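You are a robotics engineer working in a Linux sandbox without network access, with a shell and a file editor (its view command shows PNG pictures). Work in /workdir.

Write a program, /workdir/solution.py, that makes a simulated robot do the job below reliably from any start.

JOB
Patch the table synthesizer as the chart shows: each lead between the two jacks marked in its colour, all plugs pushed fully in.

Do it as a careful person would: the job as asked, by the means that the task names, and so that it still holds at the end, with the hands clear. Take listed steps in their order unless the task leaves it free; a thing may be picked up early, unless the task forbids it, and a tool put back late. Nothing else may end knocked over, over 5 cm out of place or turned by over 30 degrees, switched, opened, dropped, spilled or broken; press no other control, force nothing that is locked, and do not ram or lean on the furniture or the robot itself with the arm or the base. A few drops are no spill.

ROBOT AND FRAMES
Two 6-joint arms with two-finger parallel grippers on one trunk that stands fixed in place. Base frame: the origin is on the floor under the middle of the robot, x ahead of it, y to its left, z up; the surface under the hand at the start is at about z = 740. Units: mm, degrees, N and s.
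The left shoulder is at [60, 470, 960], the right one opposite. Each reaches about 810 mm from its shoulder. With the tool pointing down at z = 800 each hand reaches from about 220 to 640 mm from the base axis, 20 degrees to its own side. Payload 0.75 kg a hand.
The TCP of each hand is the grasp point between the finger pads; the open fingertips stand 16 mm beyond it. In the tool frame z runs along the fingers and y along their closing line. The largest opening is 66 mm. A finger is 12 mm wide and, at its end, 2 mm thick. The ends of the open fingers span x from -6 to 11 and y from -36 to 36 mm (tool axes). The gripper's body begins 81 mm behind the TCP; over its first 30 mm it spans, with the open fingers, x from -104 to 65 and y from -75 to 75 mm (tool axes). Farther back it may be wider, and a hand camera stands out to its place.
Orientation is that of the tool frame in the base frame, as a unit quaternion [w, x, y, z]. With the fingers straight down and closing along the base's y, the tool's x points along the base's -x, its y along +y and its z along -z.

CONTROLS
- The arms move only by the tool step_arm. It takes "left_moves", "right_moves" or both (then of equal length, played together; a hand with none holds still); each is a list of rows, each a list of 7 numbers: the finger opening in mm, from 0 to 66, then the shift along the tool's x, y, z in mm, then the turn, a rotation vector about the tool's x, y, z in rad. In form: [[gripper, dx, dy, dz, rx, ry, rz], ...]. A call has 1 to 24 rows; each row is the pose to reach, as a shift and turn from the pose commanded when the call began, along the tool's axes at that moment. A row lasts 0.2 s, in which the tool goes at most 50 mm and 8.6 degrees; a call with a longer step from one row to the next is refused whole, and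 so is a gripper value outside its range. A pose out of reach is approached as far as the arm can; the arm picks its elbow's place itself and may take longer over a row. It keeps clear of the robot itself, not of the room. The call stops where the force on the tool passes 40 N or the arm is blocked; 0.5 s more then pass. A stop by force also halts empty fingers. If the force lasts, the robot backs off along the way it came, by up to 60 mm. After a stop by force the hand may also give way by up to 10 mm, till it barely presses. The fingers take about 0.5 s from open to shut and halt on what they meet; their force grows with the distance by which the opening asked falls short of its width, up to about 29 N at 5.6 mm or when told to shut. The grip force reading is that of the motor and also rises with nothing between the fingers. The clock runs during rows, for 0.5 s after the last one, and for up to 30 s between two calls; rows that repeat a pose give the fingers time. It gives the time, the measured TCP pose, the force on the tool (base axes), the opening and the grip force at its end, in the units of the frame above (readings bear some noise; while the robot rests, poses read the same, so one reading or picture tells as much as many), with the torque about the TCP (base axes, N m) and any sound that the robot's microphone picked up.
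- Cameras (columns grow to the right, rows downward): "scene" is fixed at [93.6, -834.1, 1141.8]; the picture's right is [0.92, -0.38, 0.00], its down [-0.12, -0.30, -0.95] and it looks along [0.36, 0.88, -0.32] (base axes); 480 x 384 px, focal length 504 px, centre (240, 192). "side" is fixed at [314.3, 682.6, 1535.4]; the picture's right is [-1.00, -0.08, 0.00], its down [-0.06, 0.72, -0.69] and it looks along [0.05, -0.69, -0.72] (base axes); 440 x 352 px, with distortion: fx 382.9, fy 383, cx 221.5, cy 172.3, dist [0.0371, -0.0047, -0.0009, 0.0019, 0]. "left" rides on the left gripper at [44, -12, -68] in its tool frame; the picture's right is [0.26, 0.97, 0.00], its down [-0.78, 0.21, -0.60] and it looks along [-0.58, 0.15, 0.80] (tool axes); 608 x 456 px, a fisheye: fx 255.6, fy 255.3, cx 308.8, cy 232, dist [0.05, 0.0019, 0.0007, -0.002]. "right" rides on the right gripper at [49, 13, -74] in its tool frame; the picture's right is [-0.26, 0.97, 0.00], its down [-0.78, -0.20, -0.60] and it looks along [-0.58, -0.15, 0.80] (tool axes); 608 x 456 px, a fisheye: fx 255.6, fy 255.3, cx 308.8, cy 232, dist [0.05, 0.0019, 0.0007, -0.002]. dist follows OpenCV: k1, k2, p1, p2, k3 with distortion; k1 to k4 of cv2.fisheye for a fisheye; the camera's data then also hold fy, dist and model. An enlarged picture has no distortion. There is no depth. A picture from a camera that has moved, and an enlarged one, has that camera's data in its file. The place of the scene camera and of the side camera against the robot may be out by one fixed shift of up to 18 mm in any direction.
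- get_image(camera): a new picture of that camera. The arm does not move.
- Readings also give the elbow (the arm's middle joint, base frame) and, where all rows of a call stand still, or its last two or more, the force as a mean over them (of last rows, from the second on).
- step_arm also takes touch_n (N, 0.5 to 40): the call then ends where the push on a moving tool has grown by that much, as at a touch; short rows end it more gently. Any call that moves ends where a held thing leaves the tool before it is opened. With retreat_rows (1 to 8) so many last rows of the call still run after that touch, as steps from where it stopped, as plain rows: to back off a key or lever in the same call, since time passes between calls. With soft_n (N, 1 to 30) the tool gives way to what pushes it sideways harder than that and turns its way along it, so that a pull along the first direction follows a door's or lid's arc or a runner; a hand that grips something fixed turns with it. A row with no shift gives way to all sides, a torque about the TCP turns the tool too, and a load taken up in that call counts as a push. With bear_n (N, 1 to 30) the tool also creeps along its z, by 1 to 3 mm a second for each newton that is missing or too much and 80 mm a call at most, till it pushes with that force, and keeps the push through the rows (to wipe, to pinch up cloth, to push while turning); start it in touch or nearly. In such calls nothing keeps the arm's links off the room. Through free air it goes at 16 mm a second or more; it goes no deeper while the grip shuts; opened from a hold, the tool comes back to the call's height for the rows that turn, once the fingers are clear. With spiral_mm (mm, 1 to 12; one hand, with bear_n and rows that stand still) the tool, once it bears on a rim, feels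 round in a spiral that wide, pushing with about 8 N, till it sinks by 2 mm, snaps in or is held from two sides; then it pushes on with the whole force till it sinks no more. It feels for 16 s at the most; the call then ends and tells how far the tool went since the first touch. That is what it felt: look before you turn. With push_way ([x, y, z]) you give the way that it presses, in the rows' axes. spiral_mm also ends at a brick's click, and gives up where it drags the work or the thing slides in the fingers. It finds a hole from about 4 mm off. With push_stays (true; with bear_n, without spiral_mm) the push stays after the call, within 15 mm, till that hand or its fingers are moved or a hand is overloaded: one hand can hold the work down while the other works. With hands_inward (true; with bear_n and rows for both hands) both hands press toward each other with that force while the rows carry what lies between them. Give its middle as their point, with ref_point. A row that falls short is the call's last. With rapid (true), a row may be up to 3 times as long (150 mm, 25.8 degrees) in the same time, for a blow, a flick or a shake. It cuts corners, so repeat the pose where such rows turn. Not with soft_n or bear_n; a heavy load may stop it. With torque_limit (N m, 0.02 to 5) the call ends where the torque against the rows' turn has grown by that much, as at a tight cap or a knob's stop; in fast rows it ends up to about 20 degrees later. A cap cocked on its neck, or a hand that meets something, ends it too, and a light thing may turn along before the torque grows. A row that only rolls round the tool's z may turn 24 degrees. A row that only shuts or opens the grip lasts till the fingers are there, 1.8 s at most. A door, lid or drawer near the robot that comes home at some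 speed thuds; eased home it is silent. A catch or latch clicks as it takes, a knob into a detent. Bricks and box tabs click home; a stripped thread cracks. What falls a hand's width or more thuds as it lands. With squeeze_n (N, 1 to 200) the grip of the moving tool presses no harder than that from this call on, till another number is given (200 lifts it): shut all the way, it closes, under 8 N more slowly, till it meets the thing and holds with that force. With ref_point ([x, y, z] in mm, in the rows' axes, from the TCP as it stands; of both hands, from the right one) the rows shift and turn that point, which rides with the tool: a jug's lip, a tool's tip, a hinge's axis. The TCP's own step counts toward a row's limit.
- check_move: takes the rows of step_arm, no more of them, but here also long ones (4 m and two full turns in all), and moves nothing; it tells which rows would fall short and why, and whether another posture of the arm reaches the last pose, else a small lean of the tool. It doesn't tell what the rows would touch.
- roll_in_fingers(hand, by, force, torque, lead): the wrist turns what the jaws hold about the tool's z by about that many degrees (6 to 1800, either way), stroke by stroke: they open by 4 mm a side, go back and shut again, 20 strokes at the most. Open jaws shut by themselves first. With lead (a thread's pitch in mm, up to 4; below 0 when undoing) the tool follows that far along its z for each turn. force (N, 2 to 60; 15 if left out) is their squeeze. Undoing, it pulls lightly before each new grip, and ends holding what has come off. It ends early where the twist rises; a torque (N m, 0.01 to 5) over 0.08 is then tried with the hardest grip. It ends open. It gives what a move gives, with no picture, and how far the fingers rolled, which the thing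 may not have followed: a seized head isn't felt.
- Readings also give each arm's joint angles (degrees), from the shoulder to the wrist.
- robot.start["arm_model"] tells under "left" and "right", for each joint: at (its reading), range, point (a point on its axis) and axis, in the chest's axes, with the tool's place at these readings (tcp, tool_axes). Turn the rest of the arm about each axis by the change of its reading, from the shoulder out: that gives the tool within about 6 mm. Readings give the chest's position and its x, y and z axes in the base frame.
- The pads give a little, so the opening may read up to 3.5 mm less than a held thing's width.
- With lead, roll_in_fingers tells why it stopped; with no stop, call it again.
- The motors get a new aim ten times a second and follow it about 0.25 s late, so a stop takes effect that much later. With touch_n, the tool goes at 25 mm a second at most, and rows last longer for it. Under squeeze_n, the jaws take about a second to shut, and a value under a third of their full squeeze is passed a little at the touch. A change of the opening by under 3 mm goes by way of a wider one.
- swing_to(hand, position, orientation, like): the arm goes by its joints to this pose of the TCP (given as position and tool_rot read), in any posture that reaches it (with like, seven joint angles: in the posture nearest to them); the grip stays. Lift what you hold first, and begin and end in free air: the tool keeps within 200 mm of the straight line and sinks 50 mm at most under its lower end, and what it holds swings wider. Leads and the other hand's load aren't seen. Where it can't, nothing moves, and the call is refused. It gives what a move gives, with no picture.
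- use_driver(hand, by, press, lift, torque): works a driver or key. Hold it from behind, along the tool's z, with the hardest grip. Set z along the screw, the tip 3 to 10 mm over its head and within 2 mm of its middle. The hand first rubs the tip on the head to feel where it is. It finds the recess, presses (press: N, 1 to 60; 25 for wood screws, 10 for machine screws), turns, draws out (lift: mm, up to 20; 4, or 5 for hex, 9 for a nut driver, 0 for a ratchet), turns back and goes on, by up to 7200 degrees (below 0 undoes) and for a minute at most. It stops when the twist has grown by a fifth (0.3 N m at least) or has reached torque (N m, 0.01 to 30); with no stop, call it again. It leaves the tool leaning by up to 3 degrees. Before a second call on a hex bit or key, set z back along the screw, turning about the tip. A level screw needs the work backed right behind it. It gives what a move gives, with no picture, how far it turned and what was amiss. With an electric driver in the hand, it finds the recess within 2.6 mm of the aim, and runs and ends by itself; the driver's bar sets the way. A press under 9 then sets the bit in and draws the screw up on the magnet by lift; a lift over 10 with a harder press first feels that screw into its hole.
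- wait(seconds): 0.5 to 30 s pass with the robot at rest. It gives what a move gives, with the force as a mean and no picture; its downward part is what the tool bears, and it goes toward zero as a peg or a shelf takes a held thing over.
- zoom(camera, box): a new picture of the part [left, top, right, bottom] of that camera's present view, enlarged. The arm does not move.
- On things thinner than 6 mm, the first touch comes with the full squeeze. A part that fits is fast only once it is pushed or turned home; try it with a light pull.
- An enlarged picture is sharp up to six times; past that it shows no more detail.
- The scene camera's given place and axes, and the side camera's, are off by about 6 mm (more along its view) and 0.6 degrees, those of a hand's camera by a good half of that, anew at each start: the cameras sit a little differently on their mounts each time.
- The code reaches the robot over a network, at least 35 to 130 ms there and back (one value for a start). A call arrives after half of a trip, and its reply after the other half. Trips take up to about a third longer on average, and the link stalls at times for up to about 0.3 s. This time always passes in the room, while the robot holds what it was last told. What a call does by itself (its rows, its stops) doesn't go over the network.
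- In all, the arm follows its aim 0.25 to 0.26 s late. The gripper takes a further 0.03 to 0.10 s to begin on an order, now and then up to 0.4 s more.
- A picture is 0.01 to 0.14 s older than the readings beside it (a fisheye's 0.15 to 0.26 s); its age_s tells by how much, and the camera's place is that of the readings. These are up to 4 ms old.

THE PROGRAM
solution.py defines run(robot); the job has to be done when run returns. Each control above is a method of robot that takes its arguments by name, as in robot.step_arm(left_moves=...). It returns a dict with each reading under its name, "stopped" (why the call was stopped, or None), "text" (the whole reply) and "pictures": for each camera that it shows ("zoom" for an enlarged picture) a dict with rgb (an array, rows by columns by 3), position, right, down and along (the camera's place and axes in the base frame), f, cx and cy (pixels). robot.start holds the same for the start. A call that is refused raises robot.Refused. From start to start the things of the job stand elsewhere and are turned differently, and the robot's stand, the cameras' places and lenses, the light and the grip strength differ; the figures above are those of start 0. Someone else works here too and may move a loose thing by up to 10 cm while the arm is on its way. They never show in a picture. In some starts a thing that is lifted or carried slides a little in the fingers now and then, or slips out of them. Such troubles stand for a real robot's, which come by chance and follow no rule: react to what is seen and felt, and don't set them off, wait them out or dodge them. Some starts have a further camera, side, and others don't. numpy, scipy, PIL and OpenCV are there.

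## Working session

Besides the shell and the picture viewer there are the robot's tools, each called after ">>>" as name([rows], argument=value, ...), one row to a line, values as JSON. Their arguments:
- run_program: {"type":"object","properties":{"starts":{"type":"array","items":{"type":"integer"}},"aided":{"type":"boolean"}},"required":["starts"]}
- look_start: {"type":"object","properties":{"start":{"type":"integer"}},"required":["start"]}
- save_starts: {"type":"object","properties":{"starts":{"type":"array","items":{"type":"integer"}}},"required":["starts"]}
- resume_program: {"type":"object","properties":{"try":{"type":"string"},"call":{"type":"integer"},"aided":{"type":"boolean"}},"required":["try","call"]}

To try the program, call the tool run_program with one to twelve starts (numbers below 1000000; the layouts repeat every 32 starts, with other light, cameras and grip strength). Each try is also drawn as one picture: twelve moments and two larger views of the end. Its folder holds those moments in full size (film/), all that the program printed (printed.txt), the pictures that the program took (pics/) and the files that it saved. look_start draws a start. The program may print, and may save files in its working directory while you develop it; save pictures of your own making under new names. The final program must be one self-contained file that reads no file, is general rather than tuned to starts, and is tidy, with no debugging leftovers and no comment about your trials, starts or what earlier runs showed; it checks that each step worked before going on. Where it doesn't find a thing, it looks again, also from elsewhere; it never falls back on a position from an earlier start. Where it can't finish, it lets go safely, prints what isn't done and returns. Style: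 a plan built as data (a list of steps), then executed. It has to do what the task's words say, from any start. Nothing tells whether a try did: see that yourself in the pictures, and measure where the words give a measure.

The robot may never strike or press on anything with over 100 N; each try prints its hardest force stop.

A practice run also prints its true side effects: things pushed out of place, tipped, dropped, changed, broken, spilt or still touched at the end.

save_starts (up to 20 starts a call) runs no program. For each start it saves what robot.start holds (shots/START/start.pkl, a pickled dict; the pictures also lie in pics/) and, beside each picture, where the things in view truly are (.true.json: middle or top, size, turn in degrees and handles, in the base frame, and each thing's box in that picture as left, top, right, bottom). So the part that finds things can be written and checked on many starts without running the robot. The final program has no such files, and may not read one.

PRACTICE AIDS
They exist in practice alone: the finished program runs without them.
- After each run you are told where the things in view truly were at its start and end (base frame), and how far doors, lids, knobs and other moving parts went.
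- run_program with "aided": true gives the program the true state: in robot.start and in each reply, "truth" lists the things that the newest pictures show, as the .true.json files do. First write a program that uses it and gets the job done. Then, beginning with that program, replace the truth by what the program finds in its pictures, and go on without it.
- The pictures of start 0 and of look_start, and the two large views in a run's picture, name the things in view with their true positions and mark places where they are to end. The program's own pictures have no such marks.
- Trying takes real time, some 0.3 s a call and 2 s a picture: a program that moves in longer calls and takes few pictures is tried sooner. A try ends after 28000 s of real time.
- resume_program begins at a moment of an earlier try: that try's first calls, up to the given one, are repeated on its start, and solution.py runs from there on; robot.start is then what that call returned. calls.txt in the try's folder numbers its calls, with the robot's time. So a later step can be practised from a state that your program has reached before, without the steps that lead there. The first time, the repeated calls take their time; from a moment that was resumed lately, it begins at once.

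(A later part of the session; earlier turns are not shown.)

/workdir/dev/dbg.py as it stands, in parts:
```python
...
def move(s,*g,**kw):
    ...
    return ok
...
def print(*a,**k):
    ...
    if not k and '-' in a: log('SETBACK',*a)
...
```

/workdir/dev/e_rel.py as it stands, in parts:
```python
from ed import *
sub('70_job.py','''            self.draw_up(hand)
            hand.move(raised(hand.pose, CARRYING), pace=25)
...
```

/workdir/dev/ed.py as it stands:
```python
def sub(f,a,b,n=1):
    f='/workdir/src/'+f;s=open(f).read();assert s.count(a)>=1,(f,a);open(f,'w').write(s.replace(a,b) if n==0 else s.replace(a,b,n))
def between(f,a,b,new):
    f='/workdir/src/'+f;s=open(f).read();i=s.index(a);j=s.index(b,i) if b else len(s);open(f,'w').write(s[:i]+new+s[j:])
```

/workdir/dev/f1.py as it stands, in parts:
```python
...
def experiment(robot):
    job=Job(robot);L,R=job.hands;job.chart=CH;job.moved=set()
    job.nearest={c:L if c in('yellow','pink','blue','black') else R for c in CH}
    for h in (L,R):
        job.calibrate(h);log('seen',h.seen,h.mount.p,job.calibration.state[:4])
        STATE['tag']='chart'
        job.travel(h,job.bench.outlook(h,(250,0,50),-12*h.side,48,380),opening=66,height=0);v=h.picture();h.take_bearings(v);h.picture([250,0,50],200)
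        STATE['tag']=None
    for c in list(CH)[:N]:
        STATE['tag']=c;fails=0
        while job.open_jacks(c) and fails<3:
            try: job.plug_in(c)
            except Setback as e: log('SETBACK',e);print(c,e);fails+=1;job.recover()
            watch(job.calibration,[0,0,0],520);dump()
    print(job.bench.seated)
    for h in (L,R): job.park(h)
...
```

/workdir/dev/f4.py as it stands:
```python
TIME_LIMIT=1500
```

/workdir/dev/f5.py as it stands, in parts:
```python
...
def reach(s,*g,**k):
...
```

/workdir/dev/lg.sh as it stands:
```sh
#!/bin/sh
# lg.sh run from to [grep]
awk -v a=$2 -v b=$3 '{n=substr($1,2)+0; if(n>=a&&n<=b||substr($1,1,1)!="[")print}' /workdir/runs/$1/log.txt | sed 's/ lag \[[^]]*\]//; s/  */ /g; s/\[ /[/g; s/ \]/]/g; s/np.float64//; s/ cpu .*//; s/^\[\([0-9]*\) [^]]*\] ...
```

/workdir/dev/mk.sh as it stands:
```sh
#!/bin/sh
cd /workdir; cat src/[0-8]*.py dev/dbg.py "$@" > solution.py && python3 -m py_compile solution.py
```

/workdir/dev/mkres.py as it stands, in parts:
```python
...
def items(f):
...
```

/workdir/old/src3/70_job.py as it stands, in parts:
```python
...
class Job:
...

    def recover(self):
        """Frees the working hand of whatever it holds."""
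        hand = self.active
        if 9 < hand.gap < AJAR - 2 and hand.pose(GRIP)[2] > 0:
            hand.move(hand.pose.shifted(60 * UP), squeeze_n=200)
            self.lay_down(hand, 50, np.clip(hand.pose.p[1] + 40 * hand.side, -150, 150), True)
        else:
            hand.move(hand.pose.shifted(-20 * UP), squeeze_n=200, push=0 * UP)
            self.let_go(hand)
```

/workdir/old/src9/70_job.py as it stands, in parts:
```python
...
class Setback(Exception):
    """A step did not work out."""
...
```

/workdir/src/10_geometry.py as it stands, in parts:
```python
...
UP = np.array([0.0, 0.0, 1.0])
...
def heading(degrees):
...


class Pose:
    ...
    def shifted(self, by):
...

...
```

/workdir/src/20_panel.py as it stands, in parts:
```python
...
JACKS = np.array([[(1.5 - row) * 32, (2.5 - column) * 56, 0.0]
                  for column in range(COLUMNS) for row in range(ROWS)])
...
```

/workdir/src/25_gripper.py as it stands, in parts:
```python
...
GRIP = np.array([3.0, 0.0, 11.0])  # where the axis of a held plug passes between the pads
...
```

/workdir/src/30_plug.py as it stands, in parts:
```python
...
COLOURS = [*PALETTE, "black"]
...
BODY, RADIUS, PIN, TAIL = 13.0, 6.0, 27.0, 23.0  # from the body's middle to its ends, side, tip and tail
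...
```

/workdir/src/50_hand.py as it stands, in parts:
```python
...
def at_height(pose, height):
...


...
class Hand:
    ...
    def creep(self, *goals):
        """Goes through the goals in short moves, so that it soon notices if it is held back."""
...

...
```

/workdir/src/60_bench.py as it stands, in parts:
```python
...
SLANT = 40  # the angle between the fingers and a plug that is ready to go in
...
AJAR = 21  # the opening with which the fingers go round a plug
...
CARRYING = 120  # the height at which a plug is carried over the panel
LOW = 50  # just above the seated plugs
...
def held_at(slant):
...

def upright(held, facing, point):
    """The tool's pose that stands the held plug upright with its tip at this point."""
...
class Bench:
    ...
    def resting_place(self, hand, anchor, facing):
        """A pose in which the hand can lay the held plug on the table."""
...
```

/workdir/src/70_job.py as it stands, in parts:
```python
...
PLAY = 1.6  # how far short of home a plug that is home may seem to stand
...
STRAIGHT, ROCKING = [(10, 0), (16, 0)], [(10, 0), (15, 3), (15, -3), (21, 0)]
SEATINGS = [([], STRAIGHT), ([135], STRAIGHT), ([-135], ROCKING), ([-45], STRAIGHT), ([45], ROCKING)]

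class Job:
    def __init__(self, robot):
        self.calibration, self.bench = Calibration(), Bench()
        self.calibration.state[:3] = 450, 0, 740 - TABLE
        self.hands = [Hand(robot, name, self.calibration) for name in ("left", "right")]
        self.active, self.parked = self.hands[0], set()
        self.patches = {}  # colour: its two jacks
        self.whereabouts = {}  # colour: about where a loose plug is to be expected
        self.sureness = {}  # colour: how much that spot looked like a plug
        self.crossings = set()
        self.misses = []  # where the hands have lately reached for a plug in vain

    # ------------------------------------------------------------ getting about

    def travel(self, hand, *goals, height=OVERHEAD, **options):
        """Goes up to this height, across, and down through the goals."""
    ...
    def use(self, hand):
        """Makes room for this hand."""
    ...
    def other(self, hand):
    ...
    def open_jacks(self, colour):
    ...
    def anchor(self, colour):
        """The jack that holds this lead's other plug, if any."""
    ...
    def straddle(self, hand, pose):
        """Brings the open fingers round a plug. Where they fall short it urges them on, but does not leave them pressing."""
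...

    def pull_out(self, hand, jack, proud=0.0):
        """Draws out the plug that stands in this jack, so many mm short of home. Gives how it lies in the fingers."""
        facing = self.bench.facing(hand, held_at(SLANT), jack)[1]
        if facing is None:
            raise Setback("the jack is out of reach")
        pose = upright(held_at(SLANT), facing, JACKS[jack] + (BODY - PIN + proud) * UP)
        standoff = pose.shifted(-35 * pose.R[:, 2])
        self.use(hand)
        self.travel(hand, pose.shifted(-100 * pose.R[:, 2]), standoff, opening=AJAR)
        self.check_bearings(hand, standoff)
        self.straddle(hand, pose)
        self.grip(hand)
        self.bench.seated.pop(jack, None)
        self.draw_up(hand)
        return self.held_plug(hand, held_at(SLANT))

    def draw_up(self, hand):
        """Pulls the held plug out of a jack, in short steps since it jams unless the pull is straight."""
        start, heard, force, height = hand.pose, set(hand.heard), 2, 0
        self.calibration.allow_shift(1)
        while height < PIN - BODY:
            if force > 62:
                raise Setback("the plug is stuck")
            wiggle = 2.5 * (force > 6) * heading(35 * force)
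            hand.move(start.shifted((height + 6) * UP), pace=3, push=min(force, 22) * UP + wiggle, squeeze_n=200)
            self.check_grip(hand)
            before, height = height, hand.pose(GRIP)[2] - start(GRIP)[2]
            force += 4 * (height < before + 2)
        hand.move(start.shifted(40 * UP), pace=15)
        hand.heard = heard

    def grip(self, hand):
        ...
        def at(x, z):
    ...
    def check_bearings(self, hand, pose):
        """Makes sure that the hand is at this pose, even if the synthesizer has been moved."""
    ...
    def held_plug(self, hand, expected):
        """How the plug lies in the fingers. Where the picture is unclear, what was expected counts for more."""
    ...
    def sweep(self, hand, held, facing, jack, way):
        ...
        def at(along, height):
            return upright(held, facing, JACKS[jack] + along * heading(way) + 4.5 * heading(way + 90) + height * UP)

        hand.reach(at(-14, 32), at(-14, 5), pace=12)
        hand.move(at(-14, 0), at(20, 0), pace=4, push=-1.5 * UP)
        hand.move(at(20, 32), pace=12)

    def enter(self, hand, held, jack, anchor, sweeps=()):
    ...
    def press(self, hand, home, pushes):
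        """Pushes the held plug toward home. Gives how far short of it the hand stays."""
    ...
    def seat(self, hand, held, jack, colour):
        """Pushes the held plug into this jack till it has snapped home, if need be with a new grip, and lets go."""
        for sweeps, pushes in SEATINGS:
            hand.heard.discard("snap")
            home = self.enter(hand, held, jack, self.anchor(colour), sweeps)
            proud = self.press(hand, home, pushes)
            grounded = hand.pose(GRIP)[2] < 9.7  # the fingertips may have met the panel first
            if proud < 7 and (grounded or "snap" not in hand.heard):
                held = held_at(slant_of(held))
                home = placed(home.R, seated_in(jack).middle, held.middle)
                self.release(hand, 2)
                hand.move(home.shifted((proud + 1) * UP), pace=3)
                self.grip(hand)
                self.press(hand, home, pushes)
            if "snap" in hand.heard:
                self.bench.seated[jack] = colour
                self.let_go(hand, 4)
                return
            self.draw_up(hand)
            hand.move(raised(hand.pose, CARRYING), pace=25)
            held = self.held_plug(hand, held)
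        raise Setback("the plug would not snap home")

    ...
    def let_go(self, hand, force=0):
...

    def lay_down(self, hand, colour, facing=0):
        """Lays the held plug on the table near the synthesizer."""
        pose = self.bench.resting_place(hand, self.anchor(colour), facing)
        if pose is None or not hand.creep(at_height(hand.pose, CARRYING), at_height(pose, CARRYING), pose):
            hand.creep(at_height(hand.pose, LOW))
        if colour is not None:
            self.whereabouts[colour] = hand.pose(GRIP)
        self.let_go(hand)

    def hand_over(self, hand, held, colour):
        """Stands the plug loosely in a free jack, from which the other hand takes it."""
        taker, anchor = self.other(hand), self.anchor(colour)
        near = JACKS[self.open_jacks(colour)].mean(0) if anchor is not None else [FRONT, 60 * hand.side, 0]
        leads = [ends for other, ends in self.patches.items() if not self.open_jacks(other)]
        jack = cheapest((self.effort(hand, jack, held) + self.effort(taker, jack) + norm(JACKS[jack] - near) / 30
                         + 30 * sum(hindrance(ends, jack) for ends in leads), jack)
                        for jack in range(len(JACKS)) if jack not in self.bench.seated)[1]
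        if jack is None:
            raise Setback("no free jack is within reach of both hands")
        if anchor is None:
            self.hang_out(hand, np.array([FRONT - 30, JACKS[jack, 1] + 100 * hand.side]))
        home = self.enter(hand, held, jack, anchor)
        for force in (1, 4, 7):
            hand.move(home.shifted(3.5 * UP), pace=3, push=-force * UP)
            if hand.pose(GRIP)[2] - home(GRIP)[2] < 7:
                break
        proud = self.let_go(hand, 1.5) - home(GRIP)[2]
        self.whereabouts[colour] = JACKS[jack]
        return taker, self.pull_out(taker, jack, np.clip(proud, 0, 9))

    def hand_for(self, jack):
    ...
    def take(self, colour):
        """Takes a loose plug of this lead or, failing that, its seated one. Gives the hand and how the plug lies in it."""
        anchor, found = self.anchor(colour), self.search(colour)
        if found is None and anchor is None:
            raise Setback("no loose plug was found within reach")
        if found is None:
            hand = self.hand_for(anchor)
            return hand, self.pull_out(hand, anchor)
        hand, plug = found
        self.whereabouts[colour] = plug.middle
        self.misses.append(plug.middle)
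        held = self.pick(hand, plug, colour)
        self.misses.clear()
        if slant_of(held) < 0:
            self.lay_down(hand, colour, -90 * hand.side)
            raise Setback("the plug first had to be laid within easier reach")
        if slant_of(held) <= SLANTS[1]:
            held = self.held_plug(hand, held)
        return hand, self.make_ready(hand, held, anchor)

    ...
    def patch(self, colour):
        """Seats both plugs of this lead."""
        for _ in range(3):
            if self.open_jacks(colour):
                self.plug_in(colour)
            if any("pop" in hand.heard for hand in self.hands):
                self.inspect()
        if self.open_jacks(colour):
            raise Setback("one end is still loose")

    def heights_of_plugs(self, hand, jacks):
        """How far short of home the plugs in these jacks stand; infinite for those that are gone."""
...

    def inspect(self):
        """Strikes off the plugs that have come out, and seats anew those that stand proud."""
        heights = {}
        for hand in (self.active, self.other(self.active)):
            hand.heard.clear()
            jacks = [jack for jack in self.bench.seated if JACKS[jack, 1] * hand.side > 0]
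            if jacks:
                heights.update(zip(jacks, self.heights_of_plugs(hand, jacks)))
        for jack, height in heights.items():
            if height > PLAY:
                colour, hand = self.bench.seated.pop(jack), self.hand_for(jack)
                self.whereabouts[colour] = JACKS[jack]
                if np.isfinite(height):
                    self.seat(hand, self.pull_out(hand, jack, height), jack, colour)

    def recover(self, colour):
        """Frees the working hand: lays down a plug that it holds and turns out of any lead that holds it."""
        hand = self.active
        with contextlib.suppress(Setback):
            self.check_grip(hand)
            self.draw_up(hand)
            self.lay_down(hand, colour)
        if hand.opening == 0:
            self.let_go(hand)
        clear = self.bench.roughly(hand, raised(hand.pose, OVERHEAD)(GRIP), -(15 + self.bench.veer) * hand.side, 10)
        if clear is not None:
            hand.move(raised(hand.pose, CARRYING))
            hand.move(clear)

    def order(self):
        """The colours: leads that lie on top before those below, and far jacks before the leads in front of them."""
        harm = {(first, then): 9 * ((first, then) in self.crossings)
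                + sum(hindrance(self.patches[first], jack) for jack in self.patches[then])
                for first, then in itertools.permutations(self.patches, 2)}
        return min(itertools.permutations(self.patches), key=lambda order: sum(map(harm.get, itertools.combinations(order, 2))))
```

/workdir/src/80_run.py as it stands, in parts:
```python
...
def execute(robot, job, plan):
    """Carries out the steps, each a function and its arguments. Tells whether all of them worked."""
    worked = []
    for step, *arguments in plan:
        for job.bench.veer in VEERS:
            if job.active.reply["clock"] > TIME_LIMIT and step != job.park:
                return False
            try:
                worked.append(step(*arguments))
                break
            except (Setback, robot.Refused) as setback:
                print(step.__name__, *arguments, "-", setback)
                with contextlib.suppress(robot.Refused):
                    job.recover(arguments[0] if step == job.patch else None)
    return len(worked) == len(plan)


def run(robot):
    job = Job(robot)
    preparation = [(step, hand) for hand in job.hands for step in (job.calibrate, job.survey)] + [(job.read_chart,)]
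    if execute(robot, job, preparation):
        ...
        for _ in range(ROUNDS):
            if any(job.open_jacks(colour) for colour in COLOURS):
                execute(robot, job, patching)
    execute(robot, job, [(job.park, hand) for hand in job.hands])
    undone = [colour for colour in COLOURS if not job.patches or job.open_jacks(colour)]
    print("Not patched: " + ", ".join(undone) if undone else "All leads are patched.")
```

```bash
cd /workdir/dev; PYTHONPATH=. python3 - <<'E'
from ed import *
f='70_job.py'
sub(f,'SEATINGS = [([], STRAIGHT), ([135], STRAIGHT), ([-135], ROCKING), ([-45], STRAIGHT), ([45], ROCKING)]',
 'SEATINGS = [([], STRAIGHT), ([135, -135], STRAIGHT), ([135, -135], ROCKING), ([45, -45], STRAIGHT), ([-45, 45], ROCKING)]')
sub(f,'''        self.misses = []  # where the hands have lately reached for a plug in vain
''','''        self.misses = []  # where the hands have lately reached for a plug in vain
        self.doubts = {}  # jack whose plug may stand proud: whether it has just been pressed
        self.in_hand = None  # the colour of the lead last taken up
''')
sub(f,'''            return upright(held, facing, JACKS[jack] + along * heading(way) + 4.5 * heading(way + 90) + height * UP)

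        hand.reach(at(-14, 32), at(-14, 5), pace=12)
        hand.move(at(-14, 0), at(20, 0), pace=4, push=-1.5 * UP)
        hand.move(at(20, 32), pace=12)
''','''            return upright(held, facing, JACKS[jack] + along * heading(way) + beside + height * UP)

        beside = 4.5 * heading(way - 90 * np.sign(way))
        hand.reach(at(-14, 32), at(-14, 5), pace=12)
        hand.move(at(-14, 0), at(29, 0), pace=4, push=-1.5 * UP)
        hand.move(at(26, 32), pace=12)
''')
between(f,'    def pull_out(','    def draw_up(','''    def take_hold(self, hand, jack, proud):
        """Grips the plug that stands in this jack, so many mm short of home. Gives the pose in which it would be home."""
        facing = self.bench.facing(hand, held_at(SLANT), jack)[1]
        if facing is None:
            raise Setback("the jack is out of reach")
        pose = upright(held_at(SLANT), facing, JACKS[jack] + (BODY - PIN + proud) * UP)
        standoff = pose.shifted(-35 * pose.R[:, 2])
        self.use(hand)
        self.travel(hand, pose.shifted(-100 * pose.R[:, 2]), standoff, opening=AJAR)
        self.check_bearings(hand, standoff)
        self.straddle(hand, pose)
        self.grip(hand)
        return pose.shifted(-proud * UP)

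    def pull_out(self, hand, jack, proud=0.0):
        """Draws out the plug that stands in this jack. Gives how it lies in the fingers."""
        self.take_hold(hand, jack, proud)
        self.in_hand = self.bench.seated.pop(jack, self.in_hand)
        self.whereabouts[self.in_hand] = JACKS[jack]
        self.draw_up(hand)
        return self.held_plug(hand, held_at(SLANT))

''')
sub(f,'''        self.whereabouts[colour] = JACKS[jack]
        return taker,''','''        self.whereabouts[colour] = JACKS[jack]
        return taker,''')
sub(f,'''        for sweeps, pushes in SEATINGS:
''','''        for sweeps, pushes in SEATINGS[1:] if jack in self.doubts else SEATINGS:
''')
sub(f,'''            if proud < 7 and (grounded or "snap" not in hand.heard):
''','''            if sweeps or grounded or proud > PLAY or "snap" not in hand.heard:
                self.doubts[jack] = True
            if proud < 7 and (grounded or "snap" not in hand.heard):
''')
between(f,'    def lay_down(','    def hand_over(','''    def lay_down(self, hand, facing=0):
        """Lays the held plug on the table near the synthesizer."""
        pose = self.bench.resting_place(hand, self.anchor(self.in_hand), facing)
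        if pose is None or not hand.creep(at_height(hand.pose, CARRYING), at_height(pose, CARRYING), pose):
            hand.creep(at_height(hand.pose, LOW))
        self.whereabouts[self.in_hand] = hand.pose(GRIP)
        self.let_go(hand)

''')
sub(f,'''        self.whereabouts[colour] = plug.middle
        self.misses''','''        self.in_hand, self.whereabouts[colour] = colour, plug.middle
        self.misses''')
sub(f,'self.lay_down(hand, colour, -90 * hand.side)','self.lay_down(hand, -90 * hand.side)')
sub(f,'''            if any("pop" in hand.heard for hand in self.hands):''','''            if self.doubts or any("pop" in hand.heard for hand in self.hands):''')
between(f,'    def inspect(','    def recover(','''    def mend(self, jack, proud):
        """Presses on a plug that stands proud or, where that has been tried, seats it anew."""
        hand, colour = self.hand_for(jack), self.bench.seated[jack]
        if self.doubts[jack]:
            self.seat(hand, self.pull_out(hand, jack, proud), jack, colour)
        else:
            self.press(hand, self.take_hold(hand, jack, proud + 1), ROCKING)
            self.let_go(hand, 4)
            self.doubts[jack] = True

    def inspect(self):
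        """Looks at the seated plugs till all are seen to be home. Strikes off those that have come out."""
        for _ in range(4):
            heights = {}
            for hand in (self.active, self.other(self.active)):
                hand.heard.clear()
                jacks = [jack for jack in self.bench.seated if JACKS[jack, 1] * hand.side > 0]
                if jacks:
                    heights.update(zip(jacks, self.heights_of_plugs(hand, jacks)))
            self.doubts = {jack: self.doubts.get(jack, False) for jack, height in heights.items() if PLAY < height < np.inf}
            for jack, height in heights.items():
                if np.isinf(height):
                    self.whereabouts[self.bench.seated.pop(jack)] = JACKS[jack]
                elif jack in self.doubts:
                    self.mend(jack, height)
            if not self.doubts:
                return
        raise Setback("a plug does not stay home")

''')
sub(f,'def recover(self, colour):','def recover(self):')
sub(f,'self.lay_down(hand, colour)','self.lay_down(hand)')
sub(f,'''    def order(self):''','''    def undone(self):
        """The colours of the leads that are not known to be patched."""
        return [colour for colour in COLOURS
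                if not self.patches or self.open_jacks(colour) or any(jack in self.doubts for jack in self.patches[colour])]

    def order(self):''')
f='80_run.py'
sub(f,'job.recover(arguments[0] if step == job.patch else None)','job.recover()')
sub(f,'if any(job.open_jacks(colour) for colour in COLOURS):','if job.undone():')
sub(f,'''    undone = [colour for colour in COLOURS if not job.patches or job.open_jacks(colour)]
    print("Not patched: " + ", ".join(undone) if undone else "All leads are patched.")''','''    print("Not patched: " + ", ".join(job.undone()) if job.undone() else "All leads are patched.")''')
E
cat dbg.py
```

```text
# ---------------- development helpers
import pickle, time, sys, traceback
np.set_printoptions(precision=2,suppress=True,linewidth=200)
SNAPS=[];LOG=open('log.txt','w');T0=time.time();STATE={'clock':0,'n':0}
def log(*a): print('[%d %.1f %d]'%(STATE['n'],STATE['clock'],time.time()-T0),*a,file=LOG,flush=True)
class Spy:
    def __init__(s,r): s._r=r;s.start=r.start;s.Refused=r.Refused;STATE['robot']=s
    def __getattr__(s,k):
        def f(**kw):
            r=getattr(s._r,k)(**kw);STATE['n']+=1;STATE['clock']=r.get('clock',STATE['clock'])
            if 'truth' in r: STATE['truth']=r['truth']
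            ex=[l for l in r['text'].split('\n') if not l.startswith(('clock','left_','right_','chest','left joints','right joints'))]
            if ex and k not in('zoom','get_image'): log('   TEXT',' | '.join(ex))
            return r
        return f
_move=Hand.move
def move(s,*g,**kw):
    ok=_move(s,*g,**kw);e=g[-1].twist_to(s.pose) if g else np.zeros(6)
    log(s.name[0],'move',s.pose(GRIP).round(1),'err',e[:3].round(1),np.degrees(e[3:]).round(1),'F',s.reply[s.name+'_wrist_force'],'gap',s.gap,s.reply[s.name+'_finger_force'],'strain %.1f'%s.strain(s.pose),kw or '')
    return ok
Hand.move=move
_pic=Hand.picture
def picture(s,*a,**kw):
    v=_pic(s,*a,**kw);v.n=STATE['n'];v.hand=s.name;v.gap=s.gap;v.tool=s.pose;v.mount=s.mount;v.tag=STATE.get('tag');v.by=sys._getframe(1).f_code.co_name;SNAPS.append(v);return v
Hand.picture=picture
_tb=Hand.take_bearings
def take_bearings(s,v,j,sh):
    g=v.pose;ok=_tb(s,v,j,sh);e=g.twist_to(v.pose);st=s.calibration.state
    log(s.name[0],'bearings',ok,e[:3].round(1),np.degrees(e[3:]),sh,'panel',st[:3].round(1),np.degrees(st[3]).round(2));return ok
Hand.take_bearings=take_bearings
def watch(cal,X,size,cam='scene'):
    r=STATE['robot'];v=View(r.start['pictures'][cam]);X=cal.panel(cal.state)(X);u=v.project(X);h=size/2*v.focal[0]/norm(X-v.pose.p)
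    H,W=v.rgb.shape[:2]
    try: r.zoom(camera=cam,box=[int(x) for x in (max(0,u[0]-h*1.25),max(0,u[1]-h),min(W,u[0]+h*1.25),min(H,u[1]+h))])
    except r.Refused as e: log('refused',e)
def dump():
    def plain(x): return (x.R,x.p) if isinstance(x,Pose) else x
    pickle.dump([{k:plain(x) for k,x in v.__dict__.items() if k not in('hsv','fields')} for v in SNAPS],open('snaps.pkl','wb'))
def fmt(x):
    if isinstance(x,Plug): return 'Plug(%s %s th%.0f s%.2f)'%(x.middle.round(1),x.axis,slant_of(x),x.support)
    if isinstance(x,Hand): return x.name[0]
    if isinstance(x,Pose): return 'Pose(%s z%s)'%(x.p.round(),x.R[:,2])
    if isinstance(x,(list,tuple)): return '['+', '.join(map(fmt,x))+']'
    if isinstance(x,View) or isinstance(x,np.ndarray) and x.size>50: return ''
    if isinstance(x,float): return '%.1f'%x
    return str(x)
def trace(cls,*names,enter=False):
    for n in names:
        def w(f,n=n):
            def g(s,*a,**k):
                if enter: log('>>',n,fmt(a))
                t=time.process_time();r=f(s,*a,**k);log('<<',n,fmt(a),'->',fmt(r),'cpu %.2f'%(time.process_time()-t));return r
            return g
        setattr(cls,n,w(getattr(cls,n)))
trace(Job,'plug_in','search','pick','turn_plug','seat','hand_over','pull_out','hang_out','recover','find_panel','inspect',enter=True)
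trace(Job,'close_up','draw_up','held_plug','ease_in','heights_of_plugs','order','sight');trace(Bench,'grasp','ledge');trace(Hand,'sight_fingertips')
def dump():
    def plain(x): return (x.R,x.p) if isinstance(x,Pose) else x
    with open('snaps.pkl','ab') as f:
        for v in SNAPS:
            d={k:plain(x) for k,x in v.__dict__.items()};d['rgb']=cv2.imencode('.jpg',v.rgb,[1,97,cv2.IMWRITE_JPEG_SAMPLING_FACTOR,cv2.IMWRITE_JPEG_SAMPLING_FACTOR_444])[1];pickle.dump(d,f)
    SNAPS.clear()

CALLS=open('calls.pkl','wb')
_play=Hand.play
def play(s,aims,options):
    q0=s.angles;ok=_play(s,aims,options)
    pickle.dump(dict(n=STATE['n'],hand=s.name,q0=q0,q=s.angles,aims=np.array([s.linkage.joints(a) for a in aims]),options=options,opening=s.opening,tag=STATE.get('tag'),by=sys._getframe(3).f_code.co_name,
        reply={k:v for k,v in s.reply.items() if k not in('pictures','truth')}),CALLS);CALLS.flush();return ok
Hand.play=play

def wrap(n,before=None,after=None):
    f=getattr(Job,n)
    def g(s,*a,**k):
        if before: before(s,*a)
        r=f(s,*a,**k)
        if after: after(s,*a)
        return r
    g.__name__=n;setattr(Job,n,g)
def _w(s,*a):
    if WATCH: watch(s.calibration,[0,0,0],520)
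    dump()
wrap('plug_in',lambda s,c:STATE.update(tag=c),_w);wrap('recover',_w);wrap('inspect',lambda s:STATE.update(tag='inspect'),_w)
wrap('order',lambda s:log(s.whereabouts,s.sureness,s.crossings))
import builtins
def print(*a,**k):
    builtins.print(*([] if k else [STATE['n']]),*a,**k)
    if not k and '-' in a: log('SETBACK',*a)
_run=run
def run(robot):
    try: _run(Spy(robot))
    except Exception: log(traceback.format_exc());print('EXC')
    dump()
WATCH=1
```

```bash
cd /workdir/dev; sed -i "s/'find_panel','inspect',enter=True/'find_panel','inspect','mend',enter=True/" dbg.py; cat > x2.py <<'E'
def experiment(job):
    L,R=job.hands;job.parked={L};job.active=R;R.opening=0;STATE['tag']='green';job.in_hand='green'
    job.bench.seated={8:'red',0:'red',1:'yellow',12:'yellow',5:'pink',3:'pink'}
    job.whereabouts['green']=np.array([20,-220,-48.])
    job.seat(R,job.held_plug(R,held_at(42)),9,'green')
    print(job.doubts)
    job.inspect()
    print(job.doubts)
    job.doubts={8:False};job.mend(8,2.0);job.inspect()
    print(job.doubts,job.undone())
E
cd ..; sh dev/mk.sh dev/f4.py dev/res.py dev/x2.py
```

```text
(no output)
```

>>> resume_program(try="036_start437", call=330)

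```text
start 437: the program ran to its end; ended at 556 s after 93 calls; force stops 0; side effects: none; picture: runs/038_start437/film.png
truly, at the start (base frame, mm): red patch lead middle [390.0, -307.0, 743.0]; red plug middle [376.0, -211.0, 746.0], turned 118.0 degrees; red plug middle [414.0, -213.0, 746.0], turned 20.0 degrees; yellow patch lead middle [368.0, 349.0, 744.0]; yellow plug middle [377.0, 252.0, 746.0], turned -167.0 degrees; yellow plug middle [410.0, 263.0, 746.0], turned -165.0 degrees; pink patch lead middle [720.0, 322.0, 743.0]; pink plug middle [650.0, 255.0, 746.0], turned -20.0 degrees; pink plug middle [681.0, 233.0, 746.0], turned 127.0 degrees; green patch lead middle [338.0, -376.0, 743.0]; green plug middle [320.0, -281.0, 746.0], turned 20.0 degrees; green plug middle [358.0, -281.0, 746.0], turned 168.0 degrees; purple patch lead middle [608.0, -292.0, 743.0]; purple plug middle [580.0, -199.0, 746.0], turned 161.0 degrees; purple plug middle [617.0, -195.0, 746.0], turned 26.0 degrees; blue patch lead middle [326.0, 370.0, 744.0]
truly, at the end (base frame, mm): red patch lead middle [498.0, 105.0, 859.0]; red plug middle [459.0, 159.0, 807.0], turned 16.0 degrees; red plug middle [457.0, 48.0, 807.0], turned 23.0 degrees; yellow patch lead middle [435.0, 57.0, 827.0]; yellow plug middle [427.0, 160.0, 807.0], turned 177.0 degrees; yellow plug middle [455.0, -8.0, 807.0], turned -147.0 degrees; pink patch lead middle [391.0, 97.0, 829.0]; pink plug middle [426.0, 104.0, 807.0], turned 177.0 degrees; pink plug middle [363.0, 161.0, 807.0], turned -126.0 degrees; green patch lead middle [424.0, -53.0, 837.0]; green plug middle [425.0, 48.0, 807.0], turned 20.0 degrees; green plug middle [447.0, -177.0, 766.0], turned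 134.0 degrees; purple patch lead middle [608.0, -292.0, 743.0]; purple plug middle [580.0, -199.0, 746.0], turned 161.0 degrees; purple plug middle [617.0, -195.0, 746.0], turned 26.0 degrees; blue patch lead middle [411.0, 303.0, 748.0]
53 {9: True}
67 {}
93 {} ['orange', 'green', 'blue', 'purple', 'black']
```

```bash
cd /workdir/dev; W=170 sh lg.sh 038_start437 0 100 | grep -v bearings
```

```text
4 << held_plug [r, Plug([5.6 0. 8.] [0.67 0. 0.74] th42 s0.00)] -> Plug([6.2 0.1 7.2] [0.7 -0.01 0.72] th44 s0.63)
4 >> seat [r, Plug([6.2 0.1 7.2] [0.7 -0.01 0.72] th44 s0.63), 9, green]
5 r move [2.7 24.4 58.5] err [-0.6 -0.7 0.] [-0.3 0.1 -0.3] F [0.3, 1.3, 1.2] gap 10.7 21.8 strain 0.0 {'rest': 1, 'pace': 32}
7 r move [20.6 28.8 34.] err [-0.4 -0.1 -0.5] [0. 0. 0.2] F [-3.8, -6.0, 1.4] gap 10.7 21.7 strain 0.0 {'pace': 15, 'rest': 1}
9 << held_plug [r, Plug([6.2 0.1 7.2] [0.7 -0.01 0.72] th44 s0.63)] -> Plug([6.2 0.1 7.2] [0.7 -0.01 0.72] th44 s0.63)
10 r move [20.9 29.1 29.5] err [0.1 0.2 0.] [-0. 0.1 0.2] F [-2.8, -5.6, 1.5] gap 10.7 22.3 strain 0.0 {'pace': 3}
11 r move [21.1 28.5 24.7] err [0.2 -0.4 -0.9] [0.1 -0. -0.2] F [0.6, 0.3, 3.2] gap 10.7 22.3 strain 0.0 {'pace': 3, 'push': array([-0., -0., -2.])}
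12 r move [21.1 28.8 23.2] err [0.2 -0.1 -0.5] [-0.1 -0.1 0.] F [-3.0, -5.8, 4.4] gap 10.7 21.8 strain 0.0 {'pace': 3, 'push': array([-0.26, 0.58, -2.74])}
12 << ease_in [r, Plug([6.2 0.1 7.2] [0.7 -0.01 0.72] th44 s0.63), 12, [16. 28. 0.]] -> True
13 r move [21.6 28.9 16.1] err [0.6 -0. 3.6] [-0.3 -0.6 0.5] F [-1.1, -0.2, 15.5] gap 10.7 21.4 strain 0.0 {'pace': 3, 'push': array([0, 0, -10])}
14 r move [21.7 28.8 14.6] err [0.7 -0.1 2.1] [-0.2 -0.6 0.4] F [-3.5, -5.2, 17.8] gap 10.7 22.1 strain 0.0 {'pace': 3, 'push': array([0, 0, -16])}
15 r move [21.3 29.2 14.2] err [-0.4 0.4 -0.4] [-0.1 0.1 -0.] F [-3.2, -2.8, 2.1] gap 10.7 21.8 strain 0.0 {'push': array([-0., -0., -2.])}
16 r move [21.3 29.3 14.3] err [0. 0. 0.] [0. 0. 0.] F [-0.4, -1.5, -0.4] gap 20.7 0.0 strain 0.0 {'opening': 21}
17 r move [20.1 28.4 13.9] err [0.4 -0.3 -1.9] [-0.1 -0. -0.] F [3.1, 5.3, -2.3] gap 20.7 0.1 strain 0.0 {'pace': 3}
18 r move [20.2 28.5 14.6] err [0. 0. 0.] [0. 0. 0.] F [2.1, 5.6, -0.1] gap 10.7 22.2 strain 0.0 {'opening': 0, 'squeeze_n': 200}
19 r move [20.6 28.5 14.8] err [0.8 -0.3 2.] [-0.3 -0.5 0.1] F [-0.7, 1.4, 14.0] gap 10.7 21.6 strain 0.0 {'pace': 3, 'push': array([0, 0, -10])}
20 r move [20.8 28.7 14.2] err [1. -0.1 1.5] [-0.2 -0.6 0.4] F [-0.3, 1.0, 17.8] gap 10.7 21.8 strain 0.0 {'pace': 3, 'push': array([0, 0, -16])}
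21 r move [19.8 28.9 13.7] err [-0.9 0.2 -6.5] [-0.2 0.4 0.2] F [2.9, 3.9, -6.9] gap 10.7 22.4 strain 0.0 {'pace': 3, 'push': array([0., 0., 2.]), 'squeeze_n': 200}
22 r move [19.8 28.8 14.2] err [-0.9 0.1 -5.4] [-0. 0.5 0.] F [3.5, 7.2, -10.5] gap 10.7 22.1 strain 0.0 {'pace': 3, 'push': array([0., 0., 6.]), 'squeeze_n': 200}
23 r move [25.2 31.1 35.] err [4.3 2.2 14.7] [0.8 -0.9 0.1] F [1.1, 1.3, -3.1] gap 10.7 22.0 strain 0.0 {'pace': 3, 'push': array([2.46, -0.43, 10.]), 'squeeze_n': 200}
24 r move [21.9 28.9 53.] err [1.1 0.1 -1.3] [0.2 -0. -0.] F [1.8, 1.9, -2.8] gap 10.7 22.0 strain 0.0 {'pace': 15}
24 << draw_up [r] -> None
25 r move [20.2 28.9 117.4] err [-1.7 0. -2.6] [-0.2 0. 0.3] F [-0.1, -0.9, -2.5] gap 10.7 22.1 strain 0.0 {'pace': 25}
26 << held_plug [r, Plug([5.5 0. 8.1] [0.7 0. 0.72] th44 s0.00)] -> Plug([4.2 0.1 5.7] [0.71 -0.01 0.7] th45 s0.66)
27 r move [3.1 25.1 57.8] err [0.1 0. 1.7] [-0.1 -0.1 -0.3] F [0.2, 2.1, 1.3] gap 10.7 22.8 strain 0.0 {'rest': 1, 'pace': 32}
29 r move [33.2 20.4 27.7] err [-0.3 -1.6 -1.3] [-0.3 0.3 -0.2] F [-1.3, -0.8, 1.9] gap 10.7 21.8 strain 0.0 {'pace': 12}
30 r move [10. 48.4 24.4] err [6.7 -4.1 0.3] [-0.1 -0.3 -0.2] F [-0.6, -9.1, 3.0] gap 10.7 22.1 strain 0.0 {'pace': 4, 'push': array([-0. , -0. , -1.5])}
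31 r move [6.1 50.5 53.8] err [0.8 0.1 -2.3] [-0.1 -0.1 0.2] F [-0.7, -1.2, -2.9] gap 10.7 22.0 strain 0.0 {'pace': 12}
32 r move [33.1 35.9 30.5] err [-0.5 0.3 1.4] [0.1 0. 0.1] F [1.2, 0.8, 1.4] gap 10.7 21.9 strain 0.0 {'pace': 12}
33 r move [4.2 4.9 22.6] err [1. -0.2 -1.5] [-0.2 -0. -0.2] F [2.4, 6.8, -2.0] gap 10.7 21.7 strain 0.0 {'pace': 4, 'push': array([-0. , -0. , -1.5])}
34 r move [5.1 7.3 53.6] err [-0.2 -0. -2.5] [-0. 0.1 0.1] F [0.0, 0.3, -2.8] gap 10.7 21.9 strain 0.0 {'pace': 12}
35 r move [20.3 30.4 32.7] err [-0.3 1.5 0.6] [0. -0.2 0.2] F [-0.9, -1.0, 2.0] gap 10.7 22.7 strain 0.0 {'pace': 15, 'rest': 1}
37 << held_plug [r, Plug([4.2 0.1 5.7] [0.71 -0.01 0.7] th45 s0.66)] -> Plug([2.7 0.1 4.9] [0.67 -0.01 0.75] th42 s0.62)
38 r move [19.7 28.9 24.8] err [-0.2 0.2 -0.5] [-0.2 -0. -0.3] F [-1.7, -3.2, 1.1] gap 10.7 21.7 strain 0.0 {'pace': 3}
39 r move [20.6 28.1 21.4] err [0.8 -0.7 0.1] [-0. -0. 0.1] F [2.2, 4.5, 4.9] gap 10.7 22.7 strain 0.0 {'pace': 3, 'push': array([-0., -0., -2.])}
40 r move [20.7 28.1 21.2] err [0.9 -0.7 0.8] [0.1 -0. 0.1] F [-0.4, -5.2, 3.5] gap 10.7 21.2 strain 0.0 {'pace': 3, 'push': array([-1.22, 1.07, -2.74])}
41 r move [20.9 28. 21.] err [1.1 -0.8 0.8] [0.3 -0.2 -0.3] F [0.2, -2.9, 4.5] gap 10.7 22.2 strain 0.0 {'pace': 3, 'push': array([-1.37, 0.98, -3.75])}
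42 r move [21. 27.9 18.9] err [1.2 -0.8 -1.1] [-0.1 -0.2 0.1] F [-0.1, -2.7, 4.9] gap 10.7 21.4 strain 0.0 {'pace': 3, 'push': array([-1.85, 1.03, -5.14])}
42 << ease_in [r, Plug([2.7 0.1 4.9] [0.67 -0.01 0.75] th42 s0.62), 12, [16. 28. 0.]] -> True
43 TEXT heard: snap
43 r move [20.7 28.1 9.6] err [0.8 -0.7 1.3] [-0.1 -0.5 0.3] F [1.0, 0.0, 11.3] gap 10.7 22.2 strain 0.0 {'pace': 3, 'push': array([0, 0, -10])}
44 r move [20.8 27.8 8.7] err [0.9 -1. 0.4] [-0.4 -0.5 0.4] F [-0.9, -3.5, 15.6] gap 10.7 22.3 strain 0.0 {'pace': 3, 'push': array([0, 0, -16])}
45 r move [20.3 28.3 8.4] err [-0.5 0.5 -0.3] [-0. -0. 0.1] F [-0.9, -0.6, 0.0] gap 10.7 21.7 strain 0.0 {'push': array([-0., -0., -2.])}
46 r move [20.8 27.9 8.5] err [0. 0. 0.] [0. 0. 0.] F [1.0, 3.5, 0.4] gap 21.1 0.0 strain 0.0 {'opening': 21}
47 r move [19.7 28.6 13.] err [0.1 -0.2 -0.9] [0. -0.2 0.3] F [0.7, 0.1, -2.4] gap 21.1 0.2 strain 0.0 {'pace': 3}
48 r move [19.4 28.4 13.4] err [0. 0. 0.] [0. 0. 0.] F [1.8, 0.3, -1.6] gap 10.7 21.9 strain 0.0 {'opening': 0, 'squeeze_n': 200}
49 r move [19.8 28.1 13.8] err [0.2 -0.7 1.2] [-0.4 -0.3 0.3] F [-3.3, -4.7, 14.9] gap 10.7 22.2 strain 0.0 {'pace': 3, 'push': array([0, 0, -10])}
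50 r move [20.2 28. 12.8] err [0.6 -0.7 0.2] [-0.3 -0.2 0.3] F [-1.8, 0.2, 17.4] gap 11.1 21.9 strain 0.0 {'pace': 3, 'push': array([0, 0, -16])}
51 r move [19.8 28.3 12.3] err [-0.4 0.3 -0.5] [0.1 0.1 0.2] F [-2.3, -1.5, 4.0] gap 10.7 21.3 strain 0.0 {'push': array([-0., -0., -4.])}
52 r move [19.8 28.4 12.5] err [0. 0. 0.] [0. 0. 0.] F [-1.4, -2.7, 0.3] gap 18.5 0.1 strain 0.0 {'opening': 21}
53 r move [-38.1 14.3 109.] err [0.6 -0.6 -0.5] [-0.3 0.2 -0.] F [0.2, -1.0, -2.8] gap 21.1 0.0 strain 0.0 {'pace': 25}
53 << seat [r, Plug([6.2 0.1 7.2] [0.7 -0.01 0.72] th44 s0.63), 9, green] -> None
53 >> inspect []
54 r move [-84.3 -83.3 224.7] err [-1.5 -0.1 -0.8] [0. -0.1 0.] F [3.4, 5.8, 0.1] gap 65.9 0.1 strain 0.0 {'rest': 1, 'opening': 66}
57 r move [-168. -147.1 154.6] err [0.7 -1.7 0.7] [0.2 -0.4 0.1] F [1.1, 4.0, -0.1] gap 65.9 0.0 strain 0.0 {'rest': 1, 'opening': 66}
59 << heights_of_plugs [r, [12]] -> [0.]
60 r move [-67.8 -471.6 179.4] err [-0.3 0.9 -2.5] [1.3 0.3 0.] F [-4.2, -0.4, -1.3] gap 65.9 0.0 strain 0.0 {'rest': 1}
61 l move [-79.2 84. 225.8] err [0.9 1.9 0.5] [0.3 0.1 0.] F [-0.9, 4.9, -2.2] gap 65.9 0.1 strain 0.0 {'rest': 1, 'opening': 66}
64 l move [-166. 143.6 155.5] err [0.9 -0. 0.4] [-0.1 -0.4 0.4] F [0.1, -4.9, -0.4] gap 65.9 0.0 strain 0.0 {'rest': 1, 'opening': 66}
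66 << heights_of_plugs [l, [8, 0, 1, 5, 3, 9]] -> [0. 0. -0.5 0. 0.25 0.]
66 << inspect [] -> None
67 >> mend [8, 2.0]
68 l move [28.4 27.8 40.1] err [-1.2 -0.2 -2.1] [0.2 0.2 -0.1] F [-2.3, 4.3, 0.4] gap 20.4 0.2 strain 0.0 {'rest': 1, 'opening': 21}
70 l move [49.9 26. 14.9] err [-2.1 -2. -0.5] [-0.1 0.2 0.] F [-4.8, 3.5, 1.9] gap 20.4 0.2 strain 0.0 {'pace': 8, 'push': array([0., 0., 0.])}
71 l move [52.5 28.6 14.6] err [0.5 0.6 -0.3] [-0.1 0.3 0.2] F [-0.3, -2.1, -0.5] gap 20.4 0.1 strain 0.0 {'pace': 8, 'push': array([2. , 1.98, -1.])}
72 l move [52.4 28.7 14.5] err [0. 0. 0.] [0. 0. 0.] F [1.7, -3.4, -0.5] gap 10.7 22.2 strain 0.0 {'opening': 0, 'squeeze_n': 200}
73 l move [52.7 28.8 14.4] err [0.6 0.8 2.] [0.2 -0.1 -0.2] F [-1.1, 0.1, 14.3] gap 10.7 22.0 strain 0.0 {'pace': 3, 'push': array([0, 0, -10])}
74 l move [53. 28.3 13.3] err [0.9 0.2 0.9] [0.5 -0.2 -0.4] F [-5.4, 8.6, 16.9] gap 10.7 22.2 strain 0.0 {'pace': 3, 'push': array([3, -3, -15])}
75 l move [52.6 28.8 13.1] err [0.5 0.8 0.7] [0.1 -0.1 -0.3] F [8.1, -8.8, 10.4] gap 10.7 21.9 strain 0.0 {'pace': 3, 'push': array([-3, 3, -15])}
76 l move [52.5 29. 12.3] err [0.4 1. -0.1] [0.1 -0.1 -0.4] F [2.3, -1.6, 18.7] gap 11.1 21.9 strain 0.0 {'pace': 3, 'push': array([0, 0, -21])}
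77 l move [52.2 28.5 12.2] err [-0.3 -0.5 -0.1] [0.2 0. -0.2] F [0.0, 0.1, 4.5] gap 10.7 22.1 strain 0.0 {'push': array([-0., -0., -4.])}
78 l move [51.1 29.3 11.5] err [0. 0. 0.] [0. 0. 0.] F [-1.1, -0.6, 1.4] gap 20.7 0.0 strain 0.0 {'opening': 21}
79 l move [-6.2 29.2 110.3] err [0.1 -0.1 -0.5] [0.1 0.2 0.3] F [-0.5, 0.4, -2.3] gap 20.7 0.2 strain 0.0 {'pace': 25}
79 << mend [8, 2.0] -> None
79 >> inspect []
80 l move [-81.7 82.5 223.9] err [-1.6 0.4 -1.4] [0.2 -0. -0.4] F [1.2, -2.1, -1.0] gap 65.9 0.2 strain 0.0 {'rest': 1, 'opening': 66}
83 l move [-165.6 143.6 155.8] err [1.2 -0. 0.8] [-0.1 -0.2 0.] F [0.9, -3.5, 0.0] gap 65.9 0.1 strain 0.0 {'rest': 1, 'opening': 66}
85 << heights_of_plugs [l, [8, 0, 1, 5, 3, 9]] -> [0. 0. -0.25 0. 0. 0.]
86 l move [-83.7 425.5 178.] err [-0.4 -0.8 -3.9] [-1.1 0.7 0.] F [-3.5, -0.2, -1.5] gap 65.9 0.1 strain 0.0 {'rest': 1}
87 r move [-83.1 -82.9 223.8] err [-0.4 0.4 -1.6] [-0.5 -0. 0.1] F [-1.8, -6.0, -2.8] gap 65.9 0.1 strain 0.0 {'rest': 1, 'opening': 66}
90 r move [-167.5 -146. 153.2] err [1.2 -0.5 -0.6] [-0. -0.4 -0.3] F [0.4, 4.3, -1.5] gap 65.9 0.1 strain 0.0 {'rest': 1, 'opening': 66}
92 << heights_of_plugs [r, [12]] -> [0.]
92 << inspect [] -> None
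```

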